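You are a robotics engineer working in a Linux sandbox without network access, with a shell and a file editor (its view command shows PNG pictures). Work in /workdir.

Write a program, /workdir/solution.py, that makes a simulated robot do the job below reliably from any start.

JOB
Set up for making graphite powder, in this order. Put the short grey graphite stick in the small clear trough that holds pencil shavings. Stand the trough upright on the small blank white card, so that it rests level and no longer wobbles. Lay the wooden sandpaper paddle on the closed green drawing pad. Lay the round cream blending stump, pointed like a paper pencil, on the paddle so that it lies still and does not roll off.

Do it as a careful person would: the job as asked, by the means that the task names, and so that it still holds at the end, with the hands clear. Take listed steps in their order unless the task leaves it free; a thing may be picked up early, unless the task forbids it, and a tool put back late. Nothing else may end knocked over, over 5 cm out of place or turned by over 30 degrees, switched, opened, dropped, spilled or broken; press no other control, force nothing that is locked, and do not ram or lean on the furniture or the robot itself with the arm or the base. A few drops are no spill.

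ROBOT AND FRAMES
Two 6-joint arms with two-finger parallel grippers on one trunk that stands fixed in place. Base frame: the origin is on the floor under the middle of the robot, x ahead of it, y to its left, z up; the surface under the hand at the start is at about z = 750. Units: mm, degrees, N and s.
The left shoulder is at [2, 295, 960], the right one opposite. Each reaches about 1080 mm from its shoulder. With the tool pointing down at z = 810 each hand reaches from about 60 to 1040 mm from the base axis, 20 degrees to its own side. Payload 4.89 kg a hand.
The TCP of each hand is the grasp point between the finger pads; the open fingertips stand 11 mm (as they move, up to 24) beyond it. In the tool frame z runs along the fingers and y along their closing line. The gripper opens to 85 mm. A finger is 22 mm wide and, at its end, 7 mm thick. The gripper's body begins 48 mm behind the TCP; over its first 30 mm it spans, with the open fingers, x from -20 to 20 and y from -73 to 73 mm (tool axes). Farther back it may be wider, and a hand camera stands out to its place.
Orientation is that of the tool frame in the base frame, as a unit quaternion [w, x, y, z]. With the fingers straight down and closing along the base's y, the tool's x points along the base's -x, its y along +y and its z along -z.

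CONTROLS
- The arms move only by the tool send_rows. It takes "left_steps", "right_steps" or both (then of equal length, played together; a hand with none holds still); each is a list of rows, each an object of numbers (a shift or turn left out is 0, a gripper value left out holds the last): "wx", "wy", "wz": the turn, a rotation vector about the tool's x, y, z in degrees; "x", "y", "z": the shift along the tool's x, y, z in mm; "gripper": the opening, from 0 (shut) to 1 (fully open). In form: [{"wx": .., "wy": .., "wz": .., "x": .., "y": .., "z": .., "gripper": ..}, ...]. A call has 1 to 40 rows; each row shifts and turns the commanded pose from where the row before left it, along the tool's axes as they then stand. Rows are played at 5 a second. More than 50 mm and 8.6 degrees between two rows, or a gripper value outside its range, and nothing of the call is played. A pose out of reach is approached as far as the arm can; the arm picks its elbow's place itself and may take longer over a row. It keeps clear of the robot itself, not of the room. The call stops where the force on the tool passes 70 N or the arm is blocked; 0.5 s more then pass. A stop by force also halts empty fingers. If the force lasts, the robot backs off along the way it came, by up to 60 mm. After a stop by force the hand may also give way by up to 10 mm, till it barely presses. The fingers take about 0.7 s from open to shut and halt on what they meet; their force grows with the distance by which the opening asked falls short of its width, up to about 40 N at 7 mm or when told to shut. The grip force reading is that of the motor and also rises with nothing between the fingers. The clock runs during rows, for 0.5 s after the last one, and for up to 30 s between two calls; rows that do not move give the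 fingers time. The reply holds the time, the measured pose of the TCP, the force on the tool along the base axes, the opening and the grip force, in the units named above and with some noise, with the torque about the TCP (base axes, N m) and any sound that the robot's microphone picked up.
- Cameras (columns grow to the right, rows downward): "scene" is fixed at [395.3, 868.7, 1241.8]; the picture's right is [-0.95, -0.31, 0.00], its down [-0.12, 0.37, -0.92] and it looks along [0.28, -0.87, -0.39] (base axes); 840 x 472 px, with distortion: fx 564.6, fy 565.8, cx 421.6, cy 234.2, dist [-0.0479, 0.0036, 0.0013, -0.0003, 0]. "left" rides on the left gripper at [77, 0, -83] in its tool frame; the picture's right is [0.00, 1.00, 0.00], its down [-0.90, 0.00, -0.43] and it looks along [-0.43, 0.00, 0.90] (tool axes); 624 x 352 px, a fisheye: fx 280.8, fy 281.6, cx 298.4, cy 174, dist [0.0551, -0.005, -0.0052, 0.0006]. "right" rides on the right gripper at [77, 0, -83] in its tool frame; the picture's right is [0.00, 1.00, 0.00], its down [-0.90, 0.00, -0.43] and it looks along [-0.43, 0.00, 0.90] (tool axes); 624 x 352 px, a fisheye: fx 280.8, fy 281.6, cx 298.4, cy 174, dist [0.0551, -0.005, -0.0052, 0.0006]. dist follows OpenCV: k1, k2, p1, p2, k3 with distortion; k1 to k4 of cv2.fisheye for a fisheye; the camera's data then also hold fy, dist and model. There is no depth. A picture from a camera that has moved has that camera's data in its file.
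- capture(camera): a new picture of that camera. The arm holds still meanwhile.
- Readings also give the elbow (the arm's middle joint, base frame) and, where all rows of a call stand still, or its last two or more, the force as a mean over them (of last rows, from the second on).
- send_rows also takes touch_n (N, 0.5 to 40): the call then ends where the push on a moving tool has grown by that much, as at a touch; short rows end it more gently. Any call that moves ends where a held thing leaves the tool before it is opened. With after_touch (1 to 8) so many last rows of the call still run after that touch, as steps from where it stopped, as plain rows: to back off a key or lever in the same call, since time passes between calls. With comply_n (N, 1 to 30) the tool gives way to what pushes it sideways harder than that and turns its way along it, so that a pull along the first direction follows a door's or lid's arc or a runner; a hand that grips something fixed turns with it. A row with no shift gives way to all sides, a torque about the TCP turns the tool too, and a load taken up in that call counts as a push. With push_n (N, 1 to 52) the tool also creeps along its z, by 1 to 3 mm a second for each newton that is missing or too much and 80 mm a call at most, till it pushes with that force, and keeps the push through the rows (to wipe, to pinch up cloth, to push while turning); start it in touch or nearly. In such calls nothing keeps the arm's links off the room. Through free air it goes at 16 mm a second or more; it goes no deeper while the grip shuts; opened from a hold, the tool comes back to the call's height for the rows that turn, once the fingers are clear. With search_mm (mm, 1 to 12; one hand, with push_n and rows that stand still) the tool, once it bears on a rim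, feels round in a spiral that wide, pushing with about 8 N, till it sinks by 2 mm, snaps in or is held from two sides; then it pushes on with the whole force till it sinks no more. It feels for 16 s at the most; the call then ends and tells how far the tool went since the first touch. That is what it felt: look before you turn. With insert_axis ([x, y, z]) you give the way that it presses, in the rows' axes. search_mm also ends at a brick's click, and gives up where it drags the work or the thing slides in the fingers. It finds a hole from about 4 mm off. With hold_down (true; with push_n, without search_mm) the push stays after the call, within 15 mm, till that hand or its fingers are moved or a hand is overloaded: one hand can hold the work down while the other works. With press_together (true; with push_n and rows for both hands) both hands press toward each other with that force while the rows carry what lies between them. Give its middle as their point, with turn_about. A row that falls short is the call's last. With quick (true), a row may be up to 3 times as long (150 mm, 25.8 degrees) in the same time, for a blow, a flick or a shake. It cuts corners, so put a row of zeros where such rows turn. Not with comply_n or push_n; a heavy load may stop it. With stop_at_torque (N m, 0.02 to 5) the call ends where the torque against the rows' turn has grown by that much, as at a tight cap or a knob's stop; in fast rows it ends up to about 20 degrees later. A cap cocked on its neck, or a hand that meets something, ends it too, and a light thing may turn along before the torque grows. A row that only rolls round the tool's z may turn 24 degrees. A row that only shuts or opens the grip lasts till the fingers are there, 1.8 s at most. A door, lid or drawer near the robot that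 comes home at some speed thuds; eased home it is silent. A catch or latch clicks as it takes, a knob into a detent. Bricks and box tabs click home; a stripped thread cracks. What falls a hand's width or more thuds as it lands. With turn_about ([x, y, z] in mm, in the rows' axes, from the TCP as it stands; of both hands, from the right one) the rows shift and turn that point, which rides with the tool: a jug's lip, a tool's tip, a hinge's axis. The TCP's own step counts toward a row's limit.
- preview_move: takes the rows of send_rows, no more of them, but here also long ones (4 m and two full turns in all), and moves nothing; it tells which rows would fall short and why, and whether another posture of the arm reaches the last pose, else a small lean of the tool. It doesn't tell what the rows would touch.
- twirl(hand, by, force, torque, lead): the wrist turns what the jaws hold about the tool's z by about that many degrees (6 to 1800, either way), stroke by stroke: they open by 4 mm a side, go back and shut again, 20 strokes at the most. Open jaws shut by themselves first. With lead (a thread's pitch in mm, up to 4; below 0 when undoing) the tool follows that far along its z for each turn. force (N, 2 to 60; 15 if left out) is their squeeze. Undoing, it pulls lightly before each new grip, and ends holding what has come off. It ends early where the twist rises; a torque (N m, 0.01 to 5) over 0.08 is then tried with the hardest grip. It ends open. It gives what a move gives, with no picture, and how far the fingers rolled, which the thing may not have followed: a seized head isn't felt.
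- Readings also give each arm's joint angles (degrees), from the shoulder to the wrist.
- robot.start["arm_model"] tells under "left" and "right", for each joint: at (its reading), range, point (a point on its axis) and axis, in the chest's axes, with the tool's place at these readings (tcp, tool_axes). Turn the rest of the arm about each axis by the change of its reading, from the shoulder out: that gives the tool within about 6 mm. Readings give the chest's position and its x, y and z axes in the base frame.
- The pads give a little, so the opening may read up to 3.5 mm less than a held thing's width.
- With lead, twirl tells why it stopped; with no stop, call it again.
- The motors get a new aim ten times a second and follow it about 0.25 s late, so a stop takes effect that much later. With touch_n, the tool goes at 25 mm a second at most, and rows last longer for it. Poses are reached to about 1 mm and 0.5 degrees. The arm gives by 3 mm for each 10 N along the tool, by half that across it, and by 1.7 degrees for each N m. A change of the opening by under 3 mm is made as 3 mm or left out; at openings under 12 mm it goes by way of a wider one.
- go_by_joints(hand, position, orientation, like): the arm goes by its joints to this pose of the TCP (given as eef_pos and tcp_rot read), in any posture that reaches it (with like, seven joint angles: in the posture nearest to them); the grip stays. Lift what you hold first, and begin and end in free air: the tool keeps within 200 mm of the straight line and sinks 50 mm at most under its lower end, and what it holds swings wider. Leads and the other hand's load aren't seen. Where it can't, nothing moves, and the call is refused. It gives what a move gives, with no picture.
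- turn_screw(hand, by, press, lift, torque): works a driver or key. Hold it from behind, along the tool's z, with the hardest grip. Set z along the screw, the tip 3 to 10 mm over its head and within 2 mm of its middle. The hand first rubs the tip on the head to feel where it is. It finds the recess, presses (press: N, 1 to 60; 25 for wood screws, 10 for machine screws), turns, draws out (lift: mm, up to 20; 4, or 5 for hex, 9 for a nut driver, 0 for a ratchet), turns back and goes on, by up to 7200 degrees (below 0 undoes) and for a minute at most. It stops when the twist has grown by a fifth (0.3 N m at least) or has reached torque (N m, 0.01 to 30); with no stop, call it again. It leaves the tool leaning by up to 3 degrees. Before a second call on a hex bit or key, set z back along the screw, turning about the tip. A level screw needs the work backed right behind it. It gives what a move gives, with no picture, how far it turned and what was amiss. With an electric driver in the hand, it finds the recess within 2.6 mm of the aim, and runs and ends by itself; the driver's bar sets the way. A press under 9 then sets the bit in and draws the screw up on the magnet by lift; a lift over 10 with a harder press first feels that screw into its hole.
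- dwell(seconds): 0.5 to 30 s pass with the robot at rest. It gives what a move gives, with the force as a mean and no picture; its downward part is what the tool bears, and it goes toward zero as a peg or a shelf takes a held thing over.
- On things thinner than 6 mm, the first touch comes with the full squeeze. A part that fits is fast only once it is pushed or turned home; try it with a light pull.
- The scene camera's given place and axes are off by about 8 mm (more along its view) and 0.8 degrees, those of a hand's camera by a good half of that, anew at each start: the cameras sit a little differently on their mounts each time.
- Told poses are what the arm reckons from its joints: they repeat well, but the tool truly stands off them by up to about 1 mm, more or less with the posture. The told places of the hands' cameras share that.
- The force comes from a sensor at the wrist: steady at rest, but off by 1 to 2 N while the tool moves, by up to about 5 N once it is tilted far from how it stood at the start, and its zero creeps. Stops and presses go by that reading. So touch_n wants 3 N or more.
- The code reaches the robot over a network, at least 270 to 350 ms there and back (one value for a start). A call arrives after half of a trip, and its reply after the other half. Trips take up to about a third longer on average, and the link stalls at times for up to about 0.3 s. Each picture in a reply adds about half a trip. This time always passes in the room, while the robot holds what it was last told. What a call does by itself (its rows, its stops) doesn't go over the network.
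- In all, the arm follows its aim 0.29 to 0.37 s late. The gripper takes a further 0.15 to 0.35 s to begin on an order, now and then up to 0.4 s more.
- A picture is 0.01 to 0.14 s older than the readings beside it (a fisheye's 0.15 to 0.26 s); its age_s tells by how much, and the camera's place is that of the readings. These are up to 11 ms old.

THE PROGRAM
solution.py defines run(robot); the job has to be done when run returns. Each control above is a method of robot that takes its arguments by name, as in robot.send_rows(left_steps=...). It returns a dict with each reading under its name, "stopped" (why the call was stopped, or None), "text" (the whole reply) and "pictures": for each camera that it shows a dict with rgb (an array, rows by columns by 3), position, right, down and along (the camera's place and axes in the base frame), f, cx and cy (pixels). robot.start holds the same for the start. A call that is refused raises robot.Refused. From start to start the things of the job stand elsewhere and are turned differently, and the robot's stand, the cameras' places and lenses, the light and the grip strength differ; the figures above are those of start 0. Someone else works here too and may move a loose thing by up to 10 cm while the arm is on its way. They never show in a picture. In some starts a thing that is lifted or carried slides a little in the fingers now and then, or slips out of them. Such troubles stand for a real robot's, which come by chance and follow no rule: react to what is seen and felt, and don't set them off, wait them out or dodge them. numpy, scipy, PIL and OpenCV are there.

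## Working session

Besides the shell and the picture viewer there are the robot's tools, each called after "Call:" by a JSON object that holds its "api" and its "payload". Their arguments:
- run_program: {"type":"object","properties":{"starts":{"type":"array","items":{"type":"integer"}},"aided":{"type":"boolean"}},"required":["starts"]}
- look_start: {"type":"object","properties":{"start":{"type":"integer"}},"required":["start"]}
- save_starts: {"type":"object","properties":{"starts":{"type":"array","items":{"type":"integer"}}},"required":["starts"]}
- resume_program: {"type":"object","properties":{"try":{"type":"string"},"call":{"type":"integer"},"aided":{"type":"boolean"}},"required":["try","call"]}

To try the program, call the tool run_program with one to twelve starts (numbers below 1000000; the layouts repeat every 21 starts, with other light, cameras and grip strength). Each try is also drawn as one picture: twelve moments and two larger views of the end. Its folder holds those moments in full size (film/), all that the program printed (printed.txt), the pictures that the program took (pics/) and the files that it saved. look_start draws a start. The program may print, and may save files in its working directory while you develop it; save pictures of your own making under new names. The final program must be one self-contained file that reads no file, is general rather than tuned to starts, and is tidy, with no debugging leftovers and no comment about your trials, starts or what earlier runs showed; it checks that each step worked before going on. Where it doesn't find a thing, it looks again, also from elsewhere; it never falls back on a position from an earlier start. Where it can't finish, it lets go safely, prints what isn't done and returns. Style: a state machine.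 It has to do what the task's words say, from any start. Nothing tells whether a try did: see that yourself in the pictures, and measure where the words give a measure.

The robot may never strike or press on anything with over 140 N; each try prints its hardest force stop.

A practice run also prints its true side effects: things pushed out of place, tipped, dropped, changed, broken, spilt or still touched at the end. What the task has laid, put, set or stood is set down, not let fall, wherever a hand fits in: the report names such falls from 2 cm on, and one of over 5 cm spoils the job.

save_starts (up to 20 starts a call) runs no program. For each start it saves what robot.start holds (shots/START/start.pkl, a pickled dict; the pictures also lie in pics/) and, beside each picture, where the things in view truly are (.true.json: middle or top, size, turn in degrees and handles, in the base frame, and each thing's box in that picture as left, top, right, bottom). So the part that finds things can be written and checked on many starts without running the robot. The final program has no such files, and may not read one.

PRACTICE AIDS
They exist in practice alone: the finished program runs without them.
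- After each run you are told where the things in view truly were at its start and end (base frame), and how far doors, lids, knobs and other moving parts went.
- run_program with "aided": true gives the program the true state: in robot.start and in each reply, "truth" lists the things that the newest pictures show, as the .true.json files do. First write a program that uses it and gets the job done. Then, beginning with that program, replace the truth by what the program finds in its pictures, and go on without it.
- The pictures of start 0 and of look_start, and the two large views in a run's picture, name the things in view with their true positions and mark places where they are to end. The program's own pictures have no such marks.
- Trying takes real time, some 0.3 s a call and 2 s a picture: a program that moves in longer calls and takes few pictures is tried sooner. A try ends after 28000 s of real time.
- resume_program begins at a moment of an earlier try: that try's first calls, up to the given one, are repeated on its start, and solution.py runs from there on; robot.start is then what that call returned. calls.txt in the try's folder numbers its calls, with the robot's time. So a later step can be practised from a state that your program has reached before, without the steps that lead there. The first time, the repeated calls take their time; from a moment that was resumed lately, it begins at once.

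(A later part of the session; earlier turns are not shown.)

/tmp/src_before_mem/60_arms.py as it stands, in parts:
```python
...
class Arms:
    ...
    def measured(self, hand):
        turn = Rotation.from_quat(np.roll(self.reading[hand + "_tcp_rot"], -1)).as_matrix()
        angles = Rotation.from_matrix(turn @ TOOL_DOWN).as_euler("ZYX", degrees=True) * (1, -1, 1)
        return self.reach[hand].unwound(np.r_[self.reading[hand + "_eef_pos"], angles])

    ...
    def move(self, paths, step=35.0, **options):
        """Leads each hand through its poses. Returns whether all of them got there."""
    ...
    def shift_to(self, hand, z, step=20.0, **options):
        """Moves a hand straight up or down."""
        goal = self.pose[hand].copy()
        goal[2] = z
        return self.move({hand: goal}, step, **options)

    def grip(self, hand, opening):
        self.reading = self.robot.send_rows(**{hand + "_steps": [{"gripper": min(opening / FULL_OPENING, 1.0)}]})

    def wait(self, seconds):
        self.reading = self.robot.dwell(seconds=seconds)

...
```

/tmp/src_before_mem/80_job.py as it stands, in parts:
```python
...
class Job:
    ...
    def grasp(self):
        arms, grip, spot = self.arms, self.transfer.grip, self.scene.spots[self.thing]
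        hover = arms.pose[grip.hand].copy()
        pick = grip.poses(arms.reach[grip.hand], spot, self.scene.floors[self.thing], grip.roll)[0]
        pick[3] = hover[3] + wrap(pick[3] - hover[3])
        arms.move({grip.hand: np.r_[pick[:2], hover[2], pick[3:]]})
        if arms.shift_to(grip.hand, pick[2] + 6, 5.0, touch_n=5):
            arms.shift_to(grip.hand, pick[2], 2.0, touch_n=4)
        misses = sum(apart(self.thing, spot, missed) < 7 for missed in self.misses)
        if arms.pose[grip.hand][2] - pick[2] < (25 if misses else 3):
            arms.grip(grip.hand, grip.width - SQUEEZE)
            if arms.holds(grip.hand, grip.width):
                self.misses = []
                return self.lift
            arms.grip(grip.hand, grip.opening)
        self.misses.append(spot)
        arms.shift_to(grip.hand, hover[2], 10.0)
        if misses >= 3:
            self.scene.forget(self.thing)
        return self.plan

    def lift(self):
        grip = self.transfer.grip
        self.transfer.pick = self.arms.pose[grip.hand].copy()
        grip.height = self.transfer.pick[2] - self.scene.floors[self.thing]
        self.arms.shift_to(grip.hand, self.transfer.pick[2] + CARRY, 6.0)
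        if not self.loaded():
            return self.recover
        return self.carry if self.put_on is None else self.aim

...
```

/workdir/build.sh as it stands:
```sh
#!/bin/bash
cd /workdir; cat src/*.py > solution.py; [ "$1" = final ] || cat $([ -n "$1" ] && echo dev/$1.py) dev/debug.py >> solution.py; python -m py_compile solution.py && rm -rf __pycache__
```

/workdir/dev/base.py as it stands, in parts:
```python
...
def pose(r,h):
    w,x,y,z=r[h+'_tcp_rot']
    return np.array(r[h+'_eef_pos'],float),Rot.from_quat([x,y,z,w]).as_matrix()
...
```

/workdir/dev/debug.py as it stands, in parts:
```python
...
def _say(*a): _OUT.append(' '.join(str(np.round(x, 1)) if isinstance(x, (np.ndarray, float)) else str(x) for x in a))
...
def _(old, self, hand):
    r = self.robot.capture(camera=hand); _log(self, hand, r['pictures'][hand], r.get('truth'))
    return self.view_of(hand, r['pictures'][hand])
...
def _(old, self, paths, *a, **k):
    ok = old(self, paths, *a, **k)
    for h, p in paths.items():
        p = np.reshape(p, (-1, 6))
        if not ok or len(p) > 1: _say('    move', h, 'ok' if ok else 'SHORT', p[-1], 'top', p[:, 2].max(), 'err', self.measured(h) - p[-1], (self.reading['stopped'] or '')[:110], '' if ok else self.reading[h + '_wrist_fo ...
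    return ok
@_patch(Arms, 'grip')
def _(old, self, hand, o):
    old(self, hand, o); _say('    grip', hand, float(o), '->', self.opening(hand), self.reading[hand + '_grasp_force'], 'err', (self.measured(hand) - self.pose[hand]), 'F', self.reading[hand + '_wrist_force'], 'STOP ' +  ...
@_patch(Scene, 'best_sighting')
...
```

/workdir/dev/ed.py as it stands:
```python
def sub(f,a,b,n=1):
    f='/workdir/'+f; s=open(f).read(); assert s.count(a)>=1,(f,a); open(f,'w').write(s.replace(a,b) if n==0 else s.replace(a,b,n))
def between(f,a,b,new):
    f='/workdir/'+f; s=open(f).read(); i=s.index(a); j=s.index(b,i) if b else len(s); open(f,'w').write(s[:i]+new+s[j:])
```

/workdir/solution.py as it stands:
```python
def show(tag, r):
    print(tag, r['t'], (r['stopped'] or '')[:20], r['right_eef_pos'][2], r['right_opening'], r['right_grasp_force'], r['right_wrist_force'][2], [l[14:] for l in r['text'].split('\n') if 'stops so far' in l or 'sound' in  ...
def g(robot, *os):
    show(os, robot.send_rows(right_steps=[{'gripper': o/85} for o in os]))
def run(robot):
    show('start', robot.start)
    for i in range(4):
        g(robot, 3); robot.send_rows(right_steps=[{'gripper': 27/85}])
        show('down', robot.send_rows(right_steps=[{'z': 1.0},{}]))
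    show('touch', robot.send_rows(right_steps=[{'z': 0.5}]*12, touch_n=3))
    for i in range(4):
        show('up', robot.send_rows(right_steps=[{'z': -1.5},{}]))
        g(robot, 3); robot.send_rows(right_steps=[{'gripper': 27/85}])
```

```bash
cd /workdir && cat > /tmp/e.py <<'E'
import sys; sys.path.insert(0,'dev')
from ed import *
between('src/60_arms.py','    def grip(self, hand, opening):','    def wait','''    def grip(self, hand, *openings):
        """Drives the fingers to one opening after another."""
        rows = [{"gripper": min(opening / FULL_OPENING, 1.0)} for opening in openings]
        self.reading = self.robot.send_rows(**{hand + "_steps": rows})
        if self.reading["stopped"]:
            self.pose[hand] = self.measured(hand)

    def lag(self, hand):
        """How far the hand stands off the place that it was told."""
        return np.r_[(self.measured(hand) - self.pose[hand])[:3].clip(-3, 3), 0, 0, 0]

''')
sub('src/80_job.py','''            arms.shift_to(grip.hand, pick[2], 2.0, touch_n=4)
''','''            arms.move({grip.hand: pick - arms.lag(grip.hand)}, 2.0, touch_n=4)
''')
sub('src/80_job.py','''            arms.grip(grip.hand, grip.width - SQUEEZE)
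''','''            arms.grip(grip.hand, grip.width + SQUEEZE, grip.width - SQUEEZE)
''')
sub('src/80_job.py','''        self.transfer.pick = self.arms.pose[grip.hand].copy()
''','''        self.transfer.pick = self.arms.pose[grip.hand] + self.arms.lag(grip.hand)
''')
sub('dev/debug.py','''def _(old, self, hand, o):
    old(self, hand, o); _say('    grip', hand, float(o), '->',''','''def _(old, self, hand, *o):
    t = self.reading['t']; old(self, hand, *o); _say('    grip', hand, float(o[-1]), 'dt', self.reading['t'] - t, 'at', self.measured(hand)[:3], '->',''')
E
python /tmp/e.py; ./build.sh
```

```text
(no output)
```

Call:
{"api": "run_program", "payload": {"starts": [32,33,34,35,36,38,39,40], "aided": true}}

```text
start 32: the program ran to its end; ended at 291 s after 117 calls; force stops 0; side effects: none; picture: runs/028_start32/film.png
truly, at the start (base frame, mm): graphite stick middle [435.0, -359.0, 753.0], turned 2.0 degrees; shavings tray middle [673.0, -361.0, 769.0], turned 159.0 degrees; small mount board middle [447.0, -26.0, 751.0], turned 3.0 degrees; sandpaper lead pointer middle [830.0, -263.0, 754.0], turned 4.0 degrees; drawing pad middle [565.0, 364.0, 755.0], turned 96.0 degrees; blending stump middle [872.0, 344.0, 755.0], turned 29.0 degrees; shading study middle [830.0, -445.0, 751.0], turned -2.0 degrees; eraser button middle [804.0, -197.0, 769.0], slid to -0.0 (shut 0.0, open 2.0); battery eraser middle [783.0, -194.0, 759.0], turned -6.0 degrees; eraser nib middle [845.0, -201.0, 759.0], turned to -0.0 degrees (shut 0.0, open 360.0); sharpener crank middle [625.0, -677.0, 830.0], turned to 90.0 degrees (shut 0.0, open 360.0); block eraser middle [750.0, -125.0, 756.0], turned 10.0 degrees; spray button middle [1050.0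, -450.0, 887.0], slid to -0.0 (shut 0.0, open 6.0); drawing pencil middle [807.0, 120.0, 754.0], turned 71.0 degrees; drawing pencil middle [798.0, 4.0, 753.0], turned -1.0 degrees; right desk drawer middle [600.0, -220.0, 654.0], slid to 0.0 (shut 0.0, open 330.0)
truly, at the end (base frame, mm): graphite stick middle [440.0, -28.0, 760.0], turned -13.0 degrees; shavings tray middle [451.0, -24.0, 771.0], turned 109.0 degrees; small mount board middle [447.0, -26.0, 751.0], turned 3.0 degrees; sandpaper lead pointer middle [571.0, 367.0, 764.0], turned 37.0 degrees; drawing pad middle [565.0, 364.0, 755.0], turned 96.0 degrees; blending stump middle [597.0, 389.0, 774.0], turned 37.0 degrees; sharpener crank middle [625.0, -677.0, 830.0], turned to 90.0 degrees (shut 0.0, open 360.0); left desk drawer middle [600.0, 520.0, 654.0], slid to 0.0 (shut 0.0, open 330.0); sponge middle [650.0, 850.0, 766.0]
truly, parts that move: eraser button slides from 0 (shut) to 2 (open) mm: -0 at the start, -0 to -0 on the way, -0 at the end; eraser nib turns from 0 (shut) to 360 (open) degrees: -0 at the start, -0 to -0 on the way, -0 at the end; sharpener crank turns from 0 (shut) to 360 (open) degrees: 90 at the start, 90 to 90 on the way, 90 at the end; spray button slides from 0 (shut) to 6 (open) mm: -0 at the start, -0 to -0 on the way, -0 at the end; right desk drawer slides from 0 (shut) to 330 (open) mm: 0 at the start, 0 to 0 on the way, 0 at the end; lamp switch turns from -9 (shut) to 9 (open) degrees: 9 at the start, 9 to 9 on the way, 9 at the end; left desk drawer slides from 0 (shut) to 330 (open) mm: 0 at the start, 0 to 0 on the way, 0 at the end
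Done: stick in the trough, trough on the card, paddle on the pad, stump on the paddle.
states 41 {} pics 32

start 33: the program ran to its end; ended at 319 s after 128 calls; force stops 0; side effects: none; picture: runs/028_start33/film.png
truly, at the start (base frame, mm): graphite stick middle [558.0, -305.0, 753.0], turned 81.0 degrees; shavings tray middle [653.0, -242.0, 769.0], turned 178.0 degrees; small mount board middle [527.0, -149.0, 751.0], turned -113.0 degrees; sandpaper lead pointer middle [722.0, -59.0, 754.0], turned -92.0 degrees; drawing pad middle [550.0, 243.0, 755.0], turned -159.0 degrees; blending stump middle [966.0, 585.0, 755.0], turned 11.0 degrees; drawing pencil middle [857.0, 170.0, 754.0], turned 71.0 degrees; drawing pencil middle [848.0, 54.0, 753.0], turned -1.0 degrees; drawing pencil middle [853.0, 46.0, 753.0], turned -1.0 degrees; drawing pencil middle [855.0, 39.0, 753.0], turned -1.0 degrees; sketch sheet middle [875.0, 208.0, 750.0], its own corners [[726.0, 313.0, 750.0], [727.0, 103.0, 750.0], [1024.0, 103.0, 750.0], [1023.0, 313.0, 750.0]], 100% lying open; block eraser middle [800.0, -75.0, 756.0], turned 10.0 degrees; battery eraser middle [834.0, -144.0, 759.0], turned -6.0 degrees; yellow artificial flower bunch middle [944.0, 70.0, 782.0], turned -90.0 degrees; paper slip middle [922.0, 95.0, 750.0], its own corners [[950.0, 101.0, 750.0], [893.0, 100.0, 750.0], [893.0, 90.0, 750.0], [950.0, 90.0, 750.0]], 100% lying open; blue artificial flower bunch middle [947.0, 58.0, 784.0], turned -90.0 degrees
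truly, at the end (base frame, mm): graphite stick middle [527.0, -154.0, 760.0], turned 54.0 degrees; shavings tray middle [528.0, -144.0, 771.0], turned 172.0 degrees; small mount board middle [527.0, -149.0, 751.0], turned -113.0 degrees; sandpaper lead pointer middle [549.0, 249.0, 764.0], turned -99.0 degrees; drawing pad middle [550.0, 243.0, 755.0], turned -158.0 degrees; blending stump middle [543.0, 219.0, 774.0], turned 81.0 degrees; sharpener crank middle [675.0, -626.0, 830.0], turned to 90.0 degrees (shut 0.0, open 360.0)
truly, parts that move: lamp switch turns from -9 (shut) to 9 (open) degrees: 9 at the start, 9 to 9 on the way, 9 at the end; lamp arm turns from 0 (shut) to -70 (open) degrees: -0 at the start, -0 to -0 on the way, -0 at the end; left desk drawer slides from 0 (shut) to 330 (open) mm: 0 at the start, 0 to 0 on the way, 0 at the end; right desk drawer slides from 0 (shut) to 330 (open) mm: 0 at the start, 0 to 0 on the way, 0 at the end; sharpener crank turns from 0 (shut) to 360 (open) degrees: 90 at the start, 90 to 90 on the way, 90 at the end; eraser button slides from 0 (shut) to 2 (open) mm: -0 at the start, -0 to -0 on the way, -0 at the end; eraser nib turns from 0 (shut) to 360 (open) degrees: -0 at the start, -0 to -0 on the way, -0 at the end; spray button slides from 0 (shut) to 6 (open) mm: -0 at the start, -0 to -0 on the way, -0 at the end
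Done: stick in the trough, trough on the card, paddle on the pad, stump on the paddle.
states 47 {'choose_step': 6, 'plan': 6, 'approach': 6, 'grasp': 5} pics 34

start 34: the program ran to its end; ended at 336 s after 133 calls; force stops 0; side effects: none; picture: runs/028_start34/film.png
truly, at the start (base frame, mm): graphite stick middle [475.0, -467.0, 753.0], turned 32.0 degrees; shavings tray middle [512.0, -129.0, 769.0], turned -170.0 degrees; small mount board middle [655.0, -14.0, 751.0], turned 166.0 degrees; sandpaper lead pointer middle [646.0, -270.0, 754.0], turned -132.0 degrees; drawing pad middle [545.0, 329.0, 755.0], turned 145.0 degrees; blending stump middle [855.0, 404.0, 755.0], turned 111.0 degrees; sharpener crank middle [675.0, -627.0, 830.0], turned to 90.0 degrees (shut 0.0, open 360.0); drawing pencil middle [848.0, 54.0, 753.0], turned -1.0 degrees; drawing pencil middle [857.0, 170.0, 754.0], turned 71.0 degrees; drawing pencil middle [853.0, 46.0, 753.0], turned -1.0 degrees; battery eraser middle [834.0, -144.0, 759.0], turned -6.0 degrees; drawing pencil middle [855.0, 38.0, 753.0], turned -1.0 degrees; shading study middle [880.0, -395.0, 751.0], turned -2.0 degrees; eraser button middle [854.0, -147.0, 769.0], slid to -0.0 (shut 0.0, open 2.0); block eraser middle [800.0, -75.0, 756.0], turned 10.0 degrees; sketch sheet middle [875.0, 208.0, 750.0], its own corners [[726.0, 312.0, 750.0], [727.0, 102.0, 750.0], [1024.0, 103.0, 750.0], [1023.0, 313.0, 750.0]], 100% lying open
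truly, at the end (base frame, mm): graphite stick middle [660.0, -18.0, 760.0], turned 119.0 degrees; shavings tray middle [650.0, -12.0, 771.0], turned -120.0 degrees; small mount board middle [655.0, -14.0, 751.0], turned 166.0 degrees; sandpaper lead pointer middle [548.0, 332.0, 764.0], turned -95.0 degrees; drawing pad middle [545.0, 329.0, 755.0], turned 145.0 degrees; blending stump middle [545.0, 301.0, 774.0], turned 85.0 degrees; sharpener crank middle [675.0, -627.0, 830.0], turned to 90.0 degrees (shut 0.0, open 360.0)
truly, parts that move: sharpener crank turns from 0 (shut) to 360 (open) degrees: 90 at the start, 90 to 90 on the way, 90 at the end; eraser button slides from 0 (shut) to 2 (open) mm: -0 at the start, -0 to -0 on the way, -0 at the end; lamp switch turns from -9 (shut) to 9 (open) degrees: 9 at the start, 9 to 9 on the way, 9 at the end; left desk drawer slides from 0 (shut) to 330 (open) mm: 0 at the start, 0 to 0 on the way, 0 at the end; right desk drawer slides from 0 (shut) to 330 (open) mm: 0 at the start, 0 to 0 on the way, 0 at the end; eraser nib turns from 0 (shut) to 360 (open) degrees: -0 at the start, -0 to -0 on the way, -0 at the end; spray button slides from 0 (shut) to 6 (open) mm: -0 at the start, -0 to -0 on the way, -0 at the end
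Done: stick in the trough, trough on the card, paddle on the pad, stump on the paddle.
states 49 {'choose_step': 6, 'plan': 5, 'approach': 5, 'grasp': 5, 'lift': 5, 'aim': 5, 'recover': 1, 'search_near': 1} pics 34

start 35: the program ran to its end; ended at 301 s after 120 calls; force stops 0; side effects: none; picture: runs/028_start35/film.png
truly, at the start (base frame, mm): graphite stick middle [689.0, -59.0, 753.0], turned -21.0 degrees; shavings tray middle [548.0, -182.0, 769.0], turned -162.0 degrees; small mount board middle [554.0, 6.0, 751.0], turned 34.0 degrees; sandpaper lead pointer middle [780.0, -223.0, 754.0], turned 8.0 degrees; drawing pad middle [531.0, 220.0, 755.0], turned -13.0 degrees; blending stump middle [730.0, 465.0, 755.0], turned -32.0 degrees; drawing pencil middle [857.0, 220.0, 754.0], turned 71.0 degrees; sketch sheet middle [875.0, 258.0, 750.0], its own corners [[726.0, 362.0, 750.0], [727.0, 152.0, 750.0], [1024.0, 153.0, 750.0], [1023.0, 363.0, 750.0]], 100% lying open
truly, at the end (base frame, mm): graphite stick middle [551.0, 2.0, 760.0], turned -100.0 degrees; shavings tray middle [557.0, 10.0, 771.0], turned 139.0 degrees; small mount board middle [554.0, 6.0, 751.0], turned 34.0 degrees; sandpaper lead pointer middle [529.0, 212.0, 764.0], turned -74.0 degrees; drawing pad middle [531.0, 220.0, 755.0], turned -13.0 degrees; blending stump middle [536.0, 182.0, 774.0], turned -74.0 degrees; sharpener crank middle [675.0, -577.0, 830.0], turned to 90.0 degrees (shut 0.0, open 360.0)
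truly, parts that move: left desk drawer slides from 0 (shut) to 330 (open) mm: 0 at the start, 0 to 0 on the way, 0 at the end; right desk drawer slides from 0 (shut) to 330 (open) mm: 0 at the start, 0 to 0 on the way, 0 at the end; sharpener crank turns from 0 (shut) to 360 (open) degrees: 90 at the start, 90 to 90 on the way, 90 at the end; spray button slides from 0 (shut) to 6 (open) mm: -0 at the start, -0 to -0 on the way, -0 at the end; eraser button slides from 0 (shut) to 2 (open) mm: -0 at the start, -0 to -0 on the way, -0 at the end; eraser nib turns from 0 (shut) to 360 (open) degrees: -0 at the start, -0 to -0 on the way, -0 at the end
Done: stick in the trough, trough on the card, paddle on the pad, stump on the paddle.
states 42 {'search_near': 1} pics 33

start 36: the program ran to its end; ended at 289 s after 116 calls; force stops 0; side effects: none; picture: runs/028_start36/film.png
truly, at the start (base frame, mm): graphite stick middle [543.0, -606.0, 753.0], turned -82.0 degrees; shavings tray middle [543.0, -275.0, 769.0], turned -14.0 degrees; small mount board middle [487.0, -124.0, 751.0], turned -169.0 degrees; sandpaper lead pointer middle [826.0, -310.0, 754.0], turned -169.0 degrees; drawing pad middle [479.0, 101.0, 755.0], turned -113.0 degrees; blending stump middle [792.0, 528.0, 755.0], turned -150.0 degrees; sharpener crank middle [625.0, -676.0, 830.0], turned to 90.0 degrees (shut 0.0, open 360.0); shading study middle [830.0, -445.0, 751.0], turned -2.0 degrees; battery eraser middle [784.0, -194.0, 759.0], turned -6.0 degrees; drawing pencil middle [807.0, 120.0, 754.0], turned 71.0 degrees; drawing pencil middle [798.0, 4.0, 753.0], turned -1.0 degrees; drawing pencil middle [803.0, -4.0, 753.0], turned -1.0 degrees
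truly, at the end (base frame, mm): graphite stick middle [490.0, -122.0, 760.0], turned -93.0 degrees; shavings tray middle [481.0, -126.0, 771.0], turned -64.0 degrees; small mount board middle [487.0, -124.0, 751.0], turned -169.0 degrees; sandpaper lead pointer middle [472.0, 104.0, 764.0], turned -173.0 degrees; drawing pad middle [479.0, 101.0, 755.0], turned -113.0 degrees; blending stump middle [442.0, 98.0, 774.0], turned -172.0 degrees; sharpener crank middle [625.0, -676.0, 830.0], turned to 90.0 degrees (shut 0.0, open 360.0)
truly, parts that move: sharpener crank turns from 0 (shut) to 360 (open) degrees: 90 at the start, 90 to 90 on the way, 90 at the end; lamp arm turns from 0 (shut) to -70 (open) degrees: -0 at the start, -0 to -0 on the way, -0 at the end; lamp switch turns from -9 (shut) to 9 (open) degrees: 9 at the start, 9 to 9 on the way, 9 at the end; lamp head turns from 0 (shut) to 45 (open) degrees: -0 at the start, -0 to -0 on the way, -0 at the end; eraser nib turns from 0 (shut) to 360 (open) degrees: -0 at the start, -0 to -0 on the way, -0 at the end; spray button slides from 0 (shut) to 6 (open) mm: -0 at the start, -0 to -0 on the way, -0 at the end; eraser button slides from 0 (shut) to 2 (open) mm: -0 at the start, -0 to -0 on the way, -0 at the end
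Done: stick in the trough, trough on the card, paddle on the pad, stump on the paddle.
states 41 {} pics 32

start 38: the program ran to its end; ended at 286 s after 117 calls; force stops 0; side effects: none; picture: runs/028_start38/film.png
truly, at the start (base frame, mm): graphite stick middle [724.0, -216.0, 753.0], turned 113.0 degrees; shavings tray middle [697.0, -414.0, 769.0], turned -18.0 degrees; small mount board middle [575.0, -263.0, 751.0], turned 136.0 degrees; sandpaper lead pointer middle [935.0, -330.0, 754.0], turned -5.0 degrees; drawing pad middle [535.0, 256.0, 755.0], turned 78.0 degrees; blending stump middle [774.0, 390.0, 755.0], turned 8.0 degrees; sharpener crank middle [675.0, -676.0, 830.0], turned to 90.0 degrees (shut 0.0, open 360.0); drawing pencil middle [848.0, 4.0, 753.0], turned -1.0 degrees; drawing pencil middle [853.0, -4.0, 753.0], turned -1.0 degrees; drawing pencil middle [857.0, 120.0, 754.0], turned 71.0 degrees; drawing pencil middle [855.0, -11.0, 753.0], turned -1.0 degrees
truly, at the end (base frame, mm): graphite stick middle [573.0, -261.0, 760.0], turned 153.0 degrees; shavings tray middle [577.0, -268.0, 771.0], turned 31.0 degrees; small mount board middle [575.0, -263.0, 751.0], turned 136.0 degrees; sandpaper lead pointer middle [539.0, 255.0, 764.0], turned -42.0 degrees; drawing pad middle [535.0, 256.0, 755.0], turned 78.0 degrees; blending stump middle [566.0, 232.0, 774.0], turned -43.0 degrees; sharpener crank middle [675.0, -676.0, 830.0], turned to 90.0 degrees (shut 0.0, open 360.0)
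truly, parts that move: sharpener crank turns from 0 (shut) to 360 (open) degrees: 90 at the start, 90 to 90 on the way, 90 at the end; lamp switch turns from -9 (shut) to 9 (open) degrees: 9 at the start, 9 to 9 on the way, 9 at the end; lamp arm turns from 0 (shut) to -70 (open) degrees: -0 at the start, -0 to -0 on the way, -0 at the end; left desk drawer slides from 0 (shut) to 330 (open) mm: 0 at the start, 0 to 0 on the way, 0 at the end; right desk drawer slides from 0 (shut) to 330 (open) mm: 0 at the start, 0 to 0 on the way, 0 at the end; lamp head turns from 0 (shut) to 45 (open) degrees: -0 at the start, -0 to -0 on the way, -0 at the end; eraser button slides from 0 (shut) to 2 (open) mm: -0 at the start, -0 to -0 on the way, -0 at the end; eraser nib turns from 0 (shut) to 360 (open) degrees: -0 at the start, -0 to -0 on the way, -0 at the end
Done: stick in the trough, trough on the card, paddle on the pad, stump on the paddle.
states 41 {} pics 32

start 39: the program ran to its end; ended at 294 s after 124 calls; force stops 0; side effects: none; picture: runs/028_start39/film.png
truly, at the start (base frame, mm): graphite stick middle [530.0, -541.0, 753.0], turned 84.0 degrees; shavings tray middle [611.0, -34.0, 769.0], turned -49.0 degrees; small mount board middle [480.0, 11.0, 751.0], turned -100.0 degrees; sandpaper lead pointer middle [605.0, -259.0, 754.0], turned 91.0 degrees; drawing pad middle [508.0, 289.0, 755.0], turned -134.0 degrees; blending stump middle [727.0, 390.0, 755.0], turned -6.0 degrees; sharpener crank middle [625.0, -627.0, 830.0], turned to 90.0 degrees (shut 0.0, open 360.0); drawing pencil middle [807.0, 170.0, 754.0], turned 71.0 degrees; drawing pencil middle [798.0, 54.0, 753.0], turned -1.0 degrees; drawing pencil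 middle [803.0, 46.0, 753.0], turned -1.0 degrees; sketch sheet middle [825.0, 208.0, 750.0], its own corners [[676.0, 312.0, 750.0], [677.0, 102.0, 750.0], [974.0, 103.0, 750.0], [973.0, 313.0, 750.0]], 100% lying open; drawing pencil middle [805.0, 38.0, 753.0], turned -1.0 degrees; yellow artificial flower bunch middle [894.0, 70.0, 782.0], turned -90.0 degrees; blue artificial flower bunch middle [897.0, 58.0, 784.0], turned -90.0 degrees; red artificial flower bunch middle [911.0, 76.0, 783.0], turned -90.0 degrees; paper slip middle [872.0, 95.0, 750.0], its own corners [[900.0, 101.0, 750.0], [843.0, 100.0, 750.0], [843.0, 90.0, 750.0], [900.0, 90.0, 750.0]], 100% lying open
truly, at the end (base frame, mm): graphite stick middle [481.0, 15.0, 760.0], turned 125.0 degrees; shavings tray middle [476.0, 6.0, 771.0], turned -25.0 degrees; small mount board middle [480.0, 11.0, 751.0], turned -100.0 degrees; sandpaper lead pointer middle [504.0, 294.0, 764.0], turned 105.0 degrees; drawing pad middle [508.0, 289.0, 755.0], turned -134.0 degrees; blending stump middle [496.0, 324.0, 774.0], turned -74.0 degrees; sharpener crank middle [625.0, -627.0, 830.0], turned to 90.0 degrees (shut 0.0, open 360.0)
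truly, parts that move: sharpener crank turns from 0 (shut) to 360 (open) degrees: 90 at the start, 90 to 90 on the way, 90 at the end; lamp switch turns from -9 (shut) to 9 (open) degrees: 9 at the start, 9 to 9 on the way, 9 at the end; spray button slides from 0 (shut) to 6 (open) mm: -0 at the start, -0 to -0 on the way, -0 at the end; eraser button slides from 0 (shut) to 2 (open) mm: -0 at the start, -0 to -0 on the way, -0 at the end; eraser nib turns from 0 (shut) to 360 (open) degrees: -0 at the start, -0 to -0 on the way, -0 at the end
Done: stick in the trough, trough on the card, paddle on the pad, stump on the paddle.
states 43 {'review': 2, 'watch': 2} pics 36

start 40: the program ran to its end; ended at 304 s after 117 calls; force stops 0; side effects: none; picture: runs/028_start40/film.png
truly, at the start (base frame, mm): graphite stick middle [468.0, -466.0, 753.0], turned -20.0 degrees; shavings tray middle [559.0, -175.0, 769.0], turned -78.0 degrees; small mount board middle [568.0, -24.0, 751.0], turned 28.0 degrees; sandpaper lead pointer middle [789.0, -270.0, 754.0], turned -21.0 degrees; drawing pad middle [566.0, 311.0, 755.0], turned 161.0 degrees; blending stump middle [875.0, 578.0, 755.0], turned -24.0 degrees; battery eraser middle [834.0, -144.0, 759.0], turned -6.0 degrees; block eraser middle [800.0, -75.0, 756.0], turned 10.0 degrees; sharpener crank middle [675.0, -627.0, 830.0], turned to 90.0 degrees (shut 0.0, open 360.0); eraser button middle [854.0, -147.0, 769.0], slid to -0.0 (shut 0.0, open 2.0); drawing pencil middle [857.0, 170.0, 754.0], turned 71.0 degrees; sketch sheet middle [875.0, 208.0, 750.0], its own corners [[726.0, 312.0, 750.0], [727.0, 102.0, 750.0], [1024.0, 103.0, 750.0], [1023.0, 313.0, 750.0]], 100%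 lying open
truly, at the end (base frame, mm): graphite stick middle [573.0, -24.0, 760.0], turned -16.0 degrees; shavings tray middle [564.0, -25.0, 771.0], turned -77.0 degrees; small mount board middle [568.0, -24.0, 751.0], turned 28.0 degrees; sandpaper lead pointer middle [566.0, 316.0, 764.0], turned -79.0 degrees; drawing pad middle [566.0, 311.0, 755.0], turned 161.0 degrees; blending stump middle [574.0, 284.0, 774.0], turned -79.0 degrees; sharpener crank middle [675.0, -627.0, 830.0], turned to 90.0 degrees (shut 0.0, open 360.0)
truly, parts that move: sharpener crank turns from 0 (shut) to 360 (open) degrees: 90 at the start, 90 to 90 on the way, 90 at the end; eraser button slides from 0 (shut) to 2 (open) mm: -0 at the start, -0 to -0 on the way, -0 at the end; lamp switch turns from -9 (shut) to 9 (open) degrees: 9 at the start, 9 to 9 on the way, 9 at the end; lamp arm turns from 0 (shut) to -70 (open) degrees: -0 at the start, -0 to -0 on the way, -0 at the end; left desk drawer slides from 0 (shut) to 330 (open) mm: 0 at the start, 0 to 0 on the way, 0 at the end; right desk drawer slides from 0 (shut) to 330 (open) mm: 0 at the start, 0 to 0 on the way, 0 at the end; eraser nib turns from 0 (shut) to 360 (open) degrees: -0 at the start, -0 to -0 on the way, -0 at the end; spray button slides from 0 (shut) to 6 (open) mm: -0 at the start, -0 to -0 on the way, -0 at the end
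Done: stick in the trough, trough on the card, paddle on the pad, stump on the paddle.
states 41 {} pics 32
```

```bash
cd /workdir && grep -h -A1 "^grasp" runs/028_*/out.txt | grep grip | cut -c1-150 | sed 's/  */ /g'; echo; grep -n -B8 -A12 "^recover" runs/028_start34/out.txt | cut -c1-200; echo; grep -B6 -A6 "^search_near" runs/028_start35/out.txt | cut -c1-200; echo; sed -n '/^review/,$p' runs/028_start39/out.txt | grep -v "move\|grip" | cut -c1-200; grep -h SOUND runs/028_*/out.txt
```

```text
 grip right 3.0 dt 2.2 at [ 435.6 -357.8 775.9] -> 6.8 38.4 err [ 0.5 1. -0. -0.2 0.2 -0.2] F [-0.5, 0.3, 0.1] 
 grip right 54.0 dt 2.0 at [ 668.7 -370.3 784.7] -> 58.0 19.6 err [-0.5 0.2 0.4 0.1 -0.3 -0.4] F [0.1, -0.3, 0.1] 
 grip right 28.0 dt 1.9 at [ 838.8 -262.9 776.8] -> 31.9 20.2 err [-0.7 0.9 2.5 -0. 0.1 -0.2] F [0.1, 0.1, -0.2] 
 grip left 7.0 dt 1.8 at [870.8 342.8 775.7] -> 11.2 23.5 err [-0.2 -0.1 1. -0.3 0.2 -0.3] F [0.1, -0.1, 0.6] 
 grip right 3.0 dt 2.0 at [ 556.5 -305.7 775.4] -> 6.7 37.8 err [-0.3 -0.4 -0. 0. -0. 0.1] F [0.6, -0.2, 0.4] 
 grip right 54.0 dt 3.3 at [ 653.1 -253.4 784.9] -> 58.0 20.4 err [ 0.5 0.2 0.7 0. -0. 0.2] F [-0.7, 0.2, 4.7] 
 grip left 28.0 dt 2.0 at [720.8 -75.3 774.9] -> 28.4 0.1 err [ 1.8 1. -1.8 0.1 -0.4 0.1] F [0.4, 0.8, 0.0] 
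 grip left 28.0 dt 1.7 at [ 635.9 -122.1 774.7] -> 31.9 20.3 err [ 2.4 1.5 -2.4 0.1 -0.2 0.4] F [0.0, 0.4, -0.2] 
 grip left 7.0 dt 2.2 at [961.8 583.1 776.9] -> 11.3 22.4 err [-0.8 -0.3 -1.4 0.2 -0.3 0.2] F [0.5, 0.6, 0.2] 
 grip right 3.0 dt 1.7 at [ 473.7 -468.1 776. ] -> 6.7 26.5 err [ 0.9 -0.7 0.7 -0. -0.3 -0. ] F [0.5, 0.2, -0.1] 
 grip right 54.0 dt 2.2 at [ 513.8 -138.9 784.6] -> 58.1 17.1 err [-2. 0.7 0.5 -0.2 -0.1 0.1] F [-0.8, 1.1, 0.6] 
 grip right 28.0 dt 1.7 at [ 635.8 -280.8 775.4] -> 31.8 17.8 err [-0.2 -0.6 -0.1 0.3 -0.1 -0.3] F [0.1, -0.1, -1.2] 
 grip left 28.0 dt 2.0 at [594.1 274.8 785.3] -> 31.8 18.1 err [ 1.4 0.1 0.8 -0. 0.2 -0.2] F [-0.2, -0.4, 0.5] 
 grip left 7.0 dt 1.9 at [855.2 403.1 775.9] -> 11.1 17.8 err [ 0.5 0.1 0. -0.2 -0. 0.3] F [0.0, 0.1, 0.8] 
 grip right 3.0 dt 2.0 at [688.7 -58.4 776. ] -> 6.8 35.8 err [ 0.1 -0.2 -0. -0.1 -0. 0. ] F [0.7, 0.3, 1.2] 
 grip right 54.0 dt 2.0 at [ 550.9 -191.5 784.8] -> 58.4 18.8 err [-0.5 -0.5 0.7 -0.1 -0. -0.2] F [0.5, 0.2, 0.3] 
 grip right 28.0 dt 2.4 at [ 792.9 -220.6 775. ] -> 32.0 18.7 err [ 0.5 2. 2.1 0.4 -0. 0. ] F [0.4, 0.5, 1.0] 
 grip left 7.0 dt 2.2 at [730.5 464.3 775.9] -> 11.2 18.2 err [-0.6 1. -2.2 -0.2 0.5 -0.3] F [-0.4, 0.8, 1.3] 
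 grip right 3.0 dt 2.0 at [ 540. -607.3 776.7] -> 6.7 28.5 err [-0.2 -1. -1.2 -0. 0.1 0.1] F [-0.8, -0.3, 0.4] 
 grip right 54.0 dt 2.2 at [ 545.5 -264.7 784.8] -> 57.9 18.5 err [-0.1 -0.3 1.1 0.2 0. -0.3] F [0.0, -0.8, 3.1] 
 grip right 28.0 dt 2.2 at [ 811.6 -313.2 774.6] -> 32.0 18.6 err [ 0.9 0.2 -0.6 -0. -0.1 0. ] F [0.4, -0.9, 1.0] 
 grip left 7.0 dt 1.8 at [792.4 527. 776.1] -> 11.2 17.6 err [-0. -0.6 1. -0.1 -0. -0.1] F [-0.2, -0.1, -0.2] 
 grip right 3.0 dt 1.8 at [ 724.1 -215.8 775.5] -> 6.7 38.3 err [-0.1 -0.5 0.4 0.1 -0.1 0.1] F [0.0, -0.1, 0.4] 
 grip right 54.0 dt 1.8 at [ 699.2 -403.8 784.3] -> 58.0 16.9 err [-0.5 0.3 -0.1 -0.2 0.4 -0. ] F [-0.2, -0.2, 0.1] 
 grip right 28.0 dt 1.8 at [ 947.7 -330.4 776.4] -> 31.9 20.6 err [0.2 2.2 0.2 0.4 0.1 0. ] F [-0.3, -0.3, 0.7] 
 grip left 7.0 dt 2.0 at [772.9 389.7 775.4] -> 11.1 24.6 err [ 2.5 -1. 0.6 0.1 0.1 -0.4] F [-0.4, -0.8, 0.3] 
 grip right 3.0 dt 2.1 at [ 530.5 -540.8 775.4] -> 6.8 28.5 err [ 0.3 -0.2 -0.1 -0.2 0.2 0. ] F [0.1, 0.2, 1.3] 
 grip left 54.0 dt 2.2 at [617.8 -26.9 785.2] -> 58.0 17.9 err [-0.7 -0.5 1.5 0. 0.2 -0.1] F [-1.1, 0.4, 0.8] 
 grip left 28.0 dt 2.2 at [ 605.3 -244. 774.8] -> 31.9 18.3 err [-0.7 0.5 -0.3 0.3 -0.2 0.2] F [-1.5, 0.7, 1.4] 
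 grip left 7.0 dt 2.0 at [726.7 390.3 776. ] -> 11.2 18.0 err [0.6 0.3 0.7 0.4 0.1 0. ] F [-0.8, 0.3, -0.2] 
 grip right 3.0 dt 1.9 at [ 466.8 -465.5 775.7] -> 6.8 32.4 err [ 0.2 0.2 0.3 -0.2 0.1 -0.1] F [0.0, 0.1, 0.9] 
 grip right 54.0 dt 2.1 at [ 568.9 -172.5 784.5] -> 58.1 17.4 err [ 0.2 -0.4 0.4 0.3 -0.1 0.1] F [0.6, -0.1, 0.4] 
 grip right 28.0 dt 2.0 at [ 802.4 -276.5 774.7] -> 31.9 17.5 err [-0.4 -0.7 0.2 0.1 -0.1 -0.2] F [-0.1, 0.1, 1.0] 
 grip left 7.0 dt 2.0 at [875.1 578.5 775.4] -> 11.0 19.9 err [ 0.8 2.2 1.5 0.4 -0.2 -0.2] F [-0.1, 0.0, 0.2] 

58-    grip right 52.0 dt 5.9 at [659.6 -17.8 856.4] -> 52.2 0.1 err [ 0.5 -0.7 -0.2  0.2 -0.5 -0.3] F [-0.3, 0.9, -0.9] 
59-    move right ok [ 635.3 -280.9  844.8 -132.2    0.     0. ] top 856.6 err [ 0.5 -0.5 -0.8  0.3 -0.1 -0.3]  
60-    see sandpaper paddle 1 s0.86 m0.19 v0.92 [ 646.4 -269.8  227.8] err [-0.4  0.2 -0.2]
61-grasp sandpaper paddle t 160.4 pic 23
62-    grip right 28.0 dt 1.7 at [ 635.8 -280.8  775.4] -> 31.8 17.8 err [-0.2 -0.6 -0.1  0.3 -0.1 -0.3] F [0.1, -0.1, -1.2] 
63-lift sandpaper paddle t 170.0 pic 23
64-aim sandpaper paddle t 171.7 pic 23
65-    move right SHORT [599.9 285.4 802.8 -94.8   0.    0. ] top 827.4 err [-1.2  0.3  0.6  0.   0.  -0.3] stopped in row 33 (right hand): the held thing left the tool; the commanded pose is now the 
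66:recover sandpaper paddle t 179.2 pic 23
67-    grip right 40.5 dt 1.5 at [598.7 285.7 803.4] -> 40.3 0.2 err [0. 0. 0. 0. 0. 0.] F [-0.1, -0.3, -0.3] 
68-search_near sandpaper paddle t 185.7 pic 23
69-    move right ok [ 360. -600. 1000.  -20.    0.    0.] top 1000.0 err [-0.7  0.1  0.7 -0.  -0.   0.1]  
70-    move left ok [609.6 298.5 860.  -12.5   0.    0. ] top 1000.0 err [ 0.6 -0.1  0.   0.1 -0.2 -0.3]  
71-    grip left 85.0 dt 1.1 at [610.1 298.5 860. ] -> 85.1 0.1 err [ 0.5  0.   0.   0.1 -0.2 -0.3] F [0.0, 0.3, 0.0] 
72-    see sandpaper paddle 1 s0.88 m0.18 v1.00 [595.  289.3 -95. ] err [-0.3 -0.1 -0. ]
73-choose_step sandpaper paddle t 202.3 pic 24
74-plan sandpaper paddle t 202.3 pic 24
75-    plan left u 15 open 52 cost 0.0 0.6 [593.7 274.4 784.8 -95.    0.    0. ] [547.6 319.9 784.8 -94.8   0.    0. ] 
76-approach sandpaper paddle t 202.3 pic 24
77-    grip left 52.0 dt 5.1 at [610.1 298.5 860. ] -> 52.5 0.0 err [ 0.5  0.   0.   0.1 -0.2 -0.3] F [-0.3, 0.4, -0.1] 
78-    move left ok [593.7 274.4 854.8 -95.    0.    0. ] top 860.0 err [ 0.9  0.2  0.9  0.3  0.1 -0.2]  

    move right SHORT [550.2   2.4 781.8  49.1   0.    0. ] top 781.8 err [ 0.2 -0.3  4.9 -0.5  0.   0.1] stopped in row 10 (right hand): the force on the tool changed by as much as was asked; the comm
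    grip right 66.0 dt 1.6 at [550.4   2.1 786.7] -> 66.0 0.2 err [0. 0. 0. 0. 0. 0.] F [-0.1, 0.0, 0.3] 
verify shavings trough t 138.8 pic 21
    grip right 85.0 dt 1.8 at [549.7   2.3 857.1] -> 85.2 0.1 err [-0.5 -0.1  0.3  0.1  0.1 -0.4] F [0.5, 0.1, 0.1] 
    see white card 1 s0.79 m0.10 v0.79 [554.3   6.3  33.7] err [ 0.4  0.1 -0.3]
    see shavings trough 1 NONE  
search_near shavings trough t 142.4 pic 22
    move right ok [ 360. -600. 1000.  -20.    0.    0.] top 1000.0 err [ 2.  -0.4 -0.1  0.3  0.2 -0.1]  
    move left ok [558.7  -4.2 860.  -40.4   0.    0. ] top 1000.0 err [-0.7 -0.5 -1.6 -0.  -0.4 -0.2]  
    grip left 85.0 dt 1.2 at [558.1  -4.6 858.5] -> 85.2 0.1 err [-0.6 -0.4 -1.5 -0.  -0.3 -0.2] F [-0.1, 1.3, 1.2] 
    see shavings trough 1 s0.67 m0.15 v0.86 [ 550.8    1.5 -130.6] err [0.5 0.9 0.4]
choose_step shavings trough t 159.1 pic 23
plan sandpaper paddle t 159.1 pic 23

review blending stump t 238.8 pic 28
    see white card 1 s0.78 m0.11 v0.76 [480.6  11.2  79.8] err [-0.3  0.5 -0.2]
    see shavings trough 1 s0.62 m0.10 v0.87 [481.7  16.2  64.6] err [ 1.7 -0.8 -0.4]
    see graphite stick 1 s0.77 m-0.00 v1.00 [482.7  15.1  34.5] err [-1.5  0.9 -0.5]
    see drawing pad 1 s0.71 m0.12 v0.74 [508.5 290.  315.5] err [-0.4  1.  -0.5]
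    see sandpaper paddle 1 s0.69 m0.09 v0.56 [ 503.9  294.3 -254.4] err [0.3 0.  0.6]
    see blending stump 1 s0.75 m0.03 v1.00 [ 494.5  333.9 -254.9] err [-9.9  1.3 -0.9]
watch blending stump t 253.1 pic 30
    see blending stump 1 s0.73 m0.01 v1.00 [ 492.4  333.3 -258.1] err [-9.9 -0.9 -4.1]
    see blending stump 1 s0.76 m0.04 v1.00 [ 493.9  335.2 -255.1] err [-11.4   1.   -1.1]
review blending stump t 263.9 pic 32
    see white card 1 s0.77 m0.09 v0.76 [480.6  11.2  79.8] err [-0.3  0.5 -0.2]
    see shavings trough 1 s0.60 m0.07 v0.88 [481.4  16.3  64.6] err [ 1.7 -0.5 -0.4]
    see graphite stick 1 s0.78 m0.01 v1.00 [482.5  15.2  34.5] err [-1.3  0.7 -0.5]
    see drawing pad 1 s0.73 m0.16 v0.71 [508.5 289.6 315.5] err [-0.1  0.7 -0.5]
    see sandpaper paddle 1 s0.70 m0.11 v0.59 [ 503.9  293.9 -254.4] err [-0.1  0.2  0.6]
    see blending stump 1 s0.77 m0.05 v1.00 [ 494.8  332.  -255.1] err [-8.   1.1 -1.1]
watch blending stump t 277.4 pic 34
    see blending stump 1 s0.76 m0.04 v1.00 [ 494.8  332.  -255. ] err [-8.   1.1 -1. ]
    see blending stump 1 s0.77 m0.05 v1.00 [ 494.9  332.  -255. ] err [-8.   1.2 -1. ]
finish blending stump t 287.6 pic 36
{'survey': 15.2, 'choose_step': 0.0, 'plan': 4.7, 'approach': 2.3, 'grasp': 0.1, 'lift': 0.0, 'aim': 3.7, 'carry': 0.1, 'set_down': 0.1, 'verify': 5.7, 'review': 8.9, 'watch': 5.8, 'finish': 0.0}
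```

```bash
cd /workdir && export OMP_NUM_THREADS=1; cat dev/t_low.py; python dev/t_low.py runs/028_* runs/019_* runs/015_start2[13-9] runs/015_start3*; cat dev/t_close.py
```

```text
import sys,re,glob,collections
rows=collections.defaultdict(list)
for d in sys.argv[1:]:
    st=None
    for l in open(d+'/out.txt'):
        if not l.startswith(' '): st=l.split()[0]; cur=' '.join(l.split()[1:3]); pic=l.split()[-1]
        m=re.match(r'\s+see (\w+ \w+) (\d+) (NONE|s(\S+) m(\S+) v(\S+))(.*)',l)
        if m:
            e=re.search(r'err \[(.*)\]',l); e=[float(x) for x in e.group(1).split()] if e else [0,0,0]
            rows[m.group(1),st].append((float(m.group(5) or -1)+1,d.split('/')[-1],pic,e))
import numpy as np
for k,v in sorted(rows.items()):
    q=np.array([x[0] for x in v]); e=np.abs(np.array([x[3] for x in v])); w=min(v)
    print('%-17s %-12s n%3d none %2d  q min %.2f p20 %.2f med %.2f | err max %s | worst %s %s'%(*k,len(v),(q==0).sum(),q[q>0].min()-1 if (q>0).any() else 0,np.percentile(q,20)-1,np.median(q)-1,e.max(0),w[1],w[2]))
blending stump    approach     n 22 none  0  q min 0.13 p20 0.15 med 0.17 | err max [7.1 1.2 1. ] | worst 015_start30 25
blending stump    review       n 23 none  0  q min 0.03 p20 0.08 med 0.10 | err max [9.9 1.6 1.1] | worst 028_start39 28
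blending stump    search_near  n  1 none  0  q min 0.19 p20 0.19 med 0.19 | err max [5.3 0.3 0.5] | worst 019_start22 31
blending stump    survey       n 21 none  0  q min 0.12 p20 0.14 med 0.15 | err max [3.1 2.3 0.8] | worst 015_start31 2
blending stump    verify       n 21 none  0  q min 0.02 p20 0.07 med 0.10 | err max [6.2 1.1 1. ] | worst 028_start39 27
blending stump    watch        n 44 none  0  q min 0.01 p20 0.08 med 0.11 | err max [11.4  1.5  4.1] | worst 028_start39 30
drawing pad       aim          n 21 none  0  q min -0.01 p20 0.11 med 0.13 | err max [2.7 2.1 1.2] | worst 015_start31 33
drawing pad       review       n 23 none  0  q min 0.01 p20 0.09 med 0.14 | err max [1.9 1.3 0.6] | worst 015_start28 28
drawing pad       survey       n 42 none  0  q min 0.12 p20 0.19 med 0.22 | err max [2.  1.4 0.5] | worst 015_start30 2
drawing pad       verify       n 20 none  0  q min 0.09 p20 0.14 med 0.17 | err max [2.  1.7 0.6] | worst 015_start21 30
graphite stick    approach     n 23 none  0  q min 0.12 p20 0.14 med 0.17 | err max [1.3 1.3 0.8] | worst 015_start29 19
graphite stick    inspect      n  1 none  0  q min 0.17 p20 0.17 med 0.17 | err max [0.5 0.1 0.3] | worst 015_start24 16
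graphite stick    review       n 22 none  0  q min 0.00 p20 0.08 med 0.17 | err max [2.8 1.5 2.6] | worst 028_start39 28
graphite stick    search_near  n  1 none  0  q min 0.13 p20 0.13 med 0.13 | err max [0.5 0.5 0.2] | worst 015_start29 18
graphite stick    survey       n 21 none  0  q min 0.07 p20 0.12 med 0.14 | err max [1.5 1.1 1.1] | worst 015_start21 2
graphite stick    verify       n 21 none  0  q min 0.00 p20 0.21 med 0.22 | err max [1.9 1.9 1.7] | worst 015_start24 23
sandpaper paddle  aim          n 21 none  0  q min 0.10 p20 0.13 med 0.16 | err max [2.7 2.3 1.1] | worst 019_start30 26
sandpaper paddle  approach     n 34 none  0  q min 0.13 p20 0.17 med 0.19 | err max [2.2 2.  1. ] | worst 028_start33 23
sandpaper paddle  inspect      n  2 none  0  q min 0.13 p20 0.13 med 0.14 | err max [1.7 0.5 0.7] | worst 019_start22 22
sandpaper paddle  review       n 23 none  1  q min 0.02 p20 0.06 med 0.11 | err max [2.  5.6 2.4] | worst 015_start28 28
sandpaper paddle  search_near  n  9 none  0  q min 0.12 p20 0.15 med 0.19 | err max [2.3 2.2 0.9] | worst 019_start22 26
sandpaper paddle  survey       n 21 none  0  q min 0.12 p20 0.16 med 0.18 | err max [2.1 1.2 1.2] | worst 019_start22 2
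sandpaper paddle  verify       n 41 none  0  q min 0.02 p20 0.12 med 0.15 | err max [3.4 1.8 0.6] | worst 028_start36 27
shavings trough   aim          n 22 none  0  q min 0.02 p20 0.13 med 0.17 | err max [2.3 1.9 1.4] | worst 015_start30 17
shavings trough   approach     n 21 none  0  q min 0.14 p20 0.19 med 0.21 | err max [2.  1.1 0.9] | worst 015_start25 19
shavings trough   review       n 22 none  0  q min -0.02 p20 0.07 med 0.13 | err max [3.4 2.6 1.7] | worst 015_start30 28
shavings trough   search_near  n  1 none  0  q min 0.15 p20 0.15 med 0.15 | err max [0.5 0.9 0.4] | worst 028_start35 22
shavings trough   survey       n 21 none  0  q min 0.17 p20 0.19 med 0.20 | err max [1.9 1.1 1.4] | worst 019_start22 2
shavings trough   verify       n 42 none  1  q min 0.06 p20 0.14 med 0.19 | err max [3.3 2.2 1.7] | worst 028_start35 21
white card        aim          n 21 none  0  q min 0.08 p20 0.12 med 0.15 | err max [1.5 2.3 0.6] | worst 028_start32 20
white card        review       n 22 none  0  q min 0.08 p20 0.11 med 0.13 | err max [1.2 1.3 0.6] | worst 028_start40 28
white card        survey       n 21 none  0  q min 0.11 p20 0.13 med 0.14 | err max [1.5 1.1 0.6] | worst 015_start30 2
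white card        verify       n 21 none  0  q min 0.06 p20 0.10 med 0.14 | err max [1.2 1.1 0.6] | worst 015_start24 26
"""quality of the true things in close views; usage: t_close.py RUNS"""
import sys,collections; sys.path.insert(0,'dev')
from lib import *
from multiprocessing import Pool
def one(d):
    views,m=load_run(d,recal=True); out=[]; tg=dict(STEPS); rev=0
    for i,v in list(enumerate(views))[16:]:
        if v.tag=='approach': ths=[v.thing]
        elif v.tag=='aim': ths=[tg[v.thing]]
        elif v.tag=='verify': ths=[v.thing,tg[v.thing]]
        elif v.tag=='review' and rev<5: ths=[t for t in THINGS if np.linalg.norm(tspot(v,t)[:2]-v.pose[:2])<70]; rev+=1
        else: continue
        for th in ths:
            s,fl=tspot(v,th),tfloor(v,th)
            if v.tag=='approach' and np.linalg.norm(s[:2]-v.pose[:2])>45: continue
            hid=[b for o in STACKING[STACKING.index(th)+1:] if TRUE[o] in v.T and th.bed and (o is not v.thing or v.tag!='aim') and inside(th.bed,to_thing(s,tspot(v,o)[:2]))>0 for b in o.corners(tspot(v,o),tfloor(v,o))]
            if v.tag=='aim': hid+=v.thing.corners(*v.grip.spot(v.pose))
            look=STICK_IN_SHAVINGS if th is STICK and fl>DESK+2.5 else th
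            f=fit(look,[v.without(hid)],s+(1,1,.5),fl,0.003); out.append((KOF[th]+('*' if look is not th else ''),v.tag,f.margin+look.least_quality,d.split('/')[-1]+':%d'%i,np.abs(spot_err(th,f.spot,s))))
    return out
if __name__=='__main__':
    rows=collections.defaultdict(list)
    for o in Pool(2).map(one,sys.argv[1:],1):
        for r in o: rows[r[:2]].append(r[2:])
    for k,v in sorted(rows.items()):
        q=np.array([x[0] for x in v]); e=np.array([x[2] for x in v]); w=sorted(v,key=lambda x:x[0])
        print('%-7s %-8s n%3d q min %.2f %.2f p20 %.2f med %.2f | err max %s | %s %s'%(*k,len(v),w[0][0],w[1][0],np.percentile(q,20),np.median(q),e.max(0).round(1),w[0][1],w[1][1]))
```

```bash
cd /workdir && ./build.sh final && awk 'length>120{print FILENAME": "FNR": "length}' src/*.py; python -m pyflakes solution.py 2>&1 | head; python - <<'E'
import ast,re,collections
s=open('/workdir/solution.py').read(); t=ast.parse(s)
names=collections.Counter(re.findall(r'[A-Za-z_]\w*',s))
for n in ast.walk(t):
    if isinstance(n,(ast.FunctionDef,ast.ClassDef)) and names[n.name]<2: print('unused',n.name)
    if isinstance(n,ast.Name) and isinstance(n.ctx,ast.Store) and names[n.id]<2: print('unused var',n.id)
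    if isinstance(n,ast.Attribute) and isinstance(n.ctx,ast.Store) and names[n.attr]<2: print('unused attr',n.attr)
    if isinstance(n,ast.alias) and names[(n.asname or n.name)]<2: print('unused import',n.name)
for f in ast.walk(t):
    if isinstance(f,ast.FunctionDef):
        st={x.id for x in ast.walk(f) if isinstance(x,ast.Name) and isinstance(x.ctx,ast.Store)}|{a.arg for a in f.args.args}
        ld={x.id for x in ast.walk(f) if isinstance(x,ast.Name) and isinstance(x.ctx,ast.Load)}
        if st-ld-{'_','self'}: print(f.name,st-ld)
E
./build.sh
```

```text
src/30_things.py: 37: 122
src/30_things.py: 94: 123
python3.13: No module named pyflakes
plane {'total'}
```

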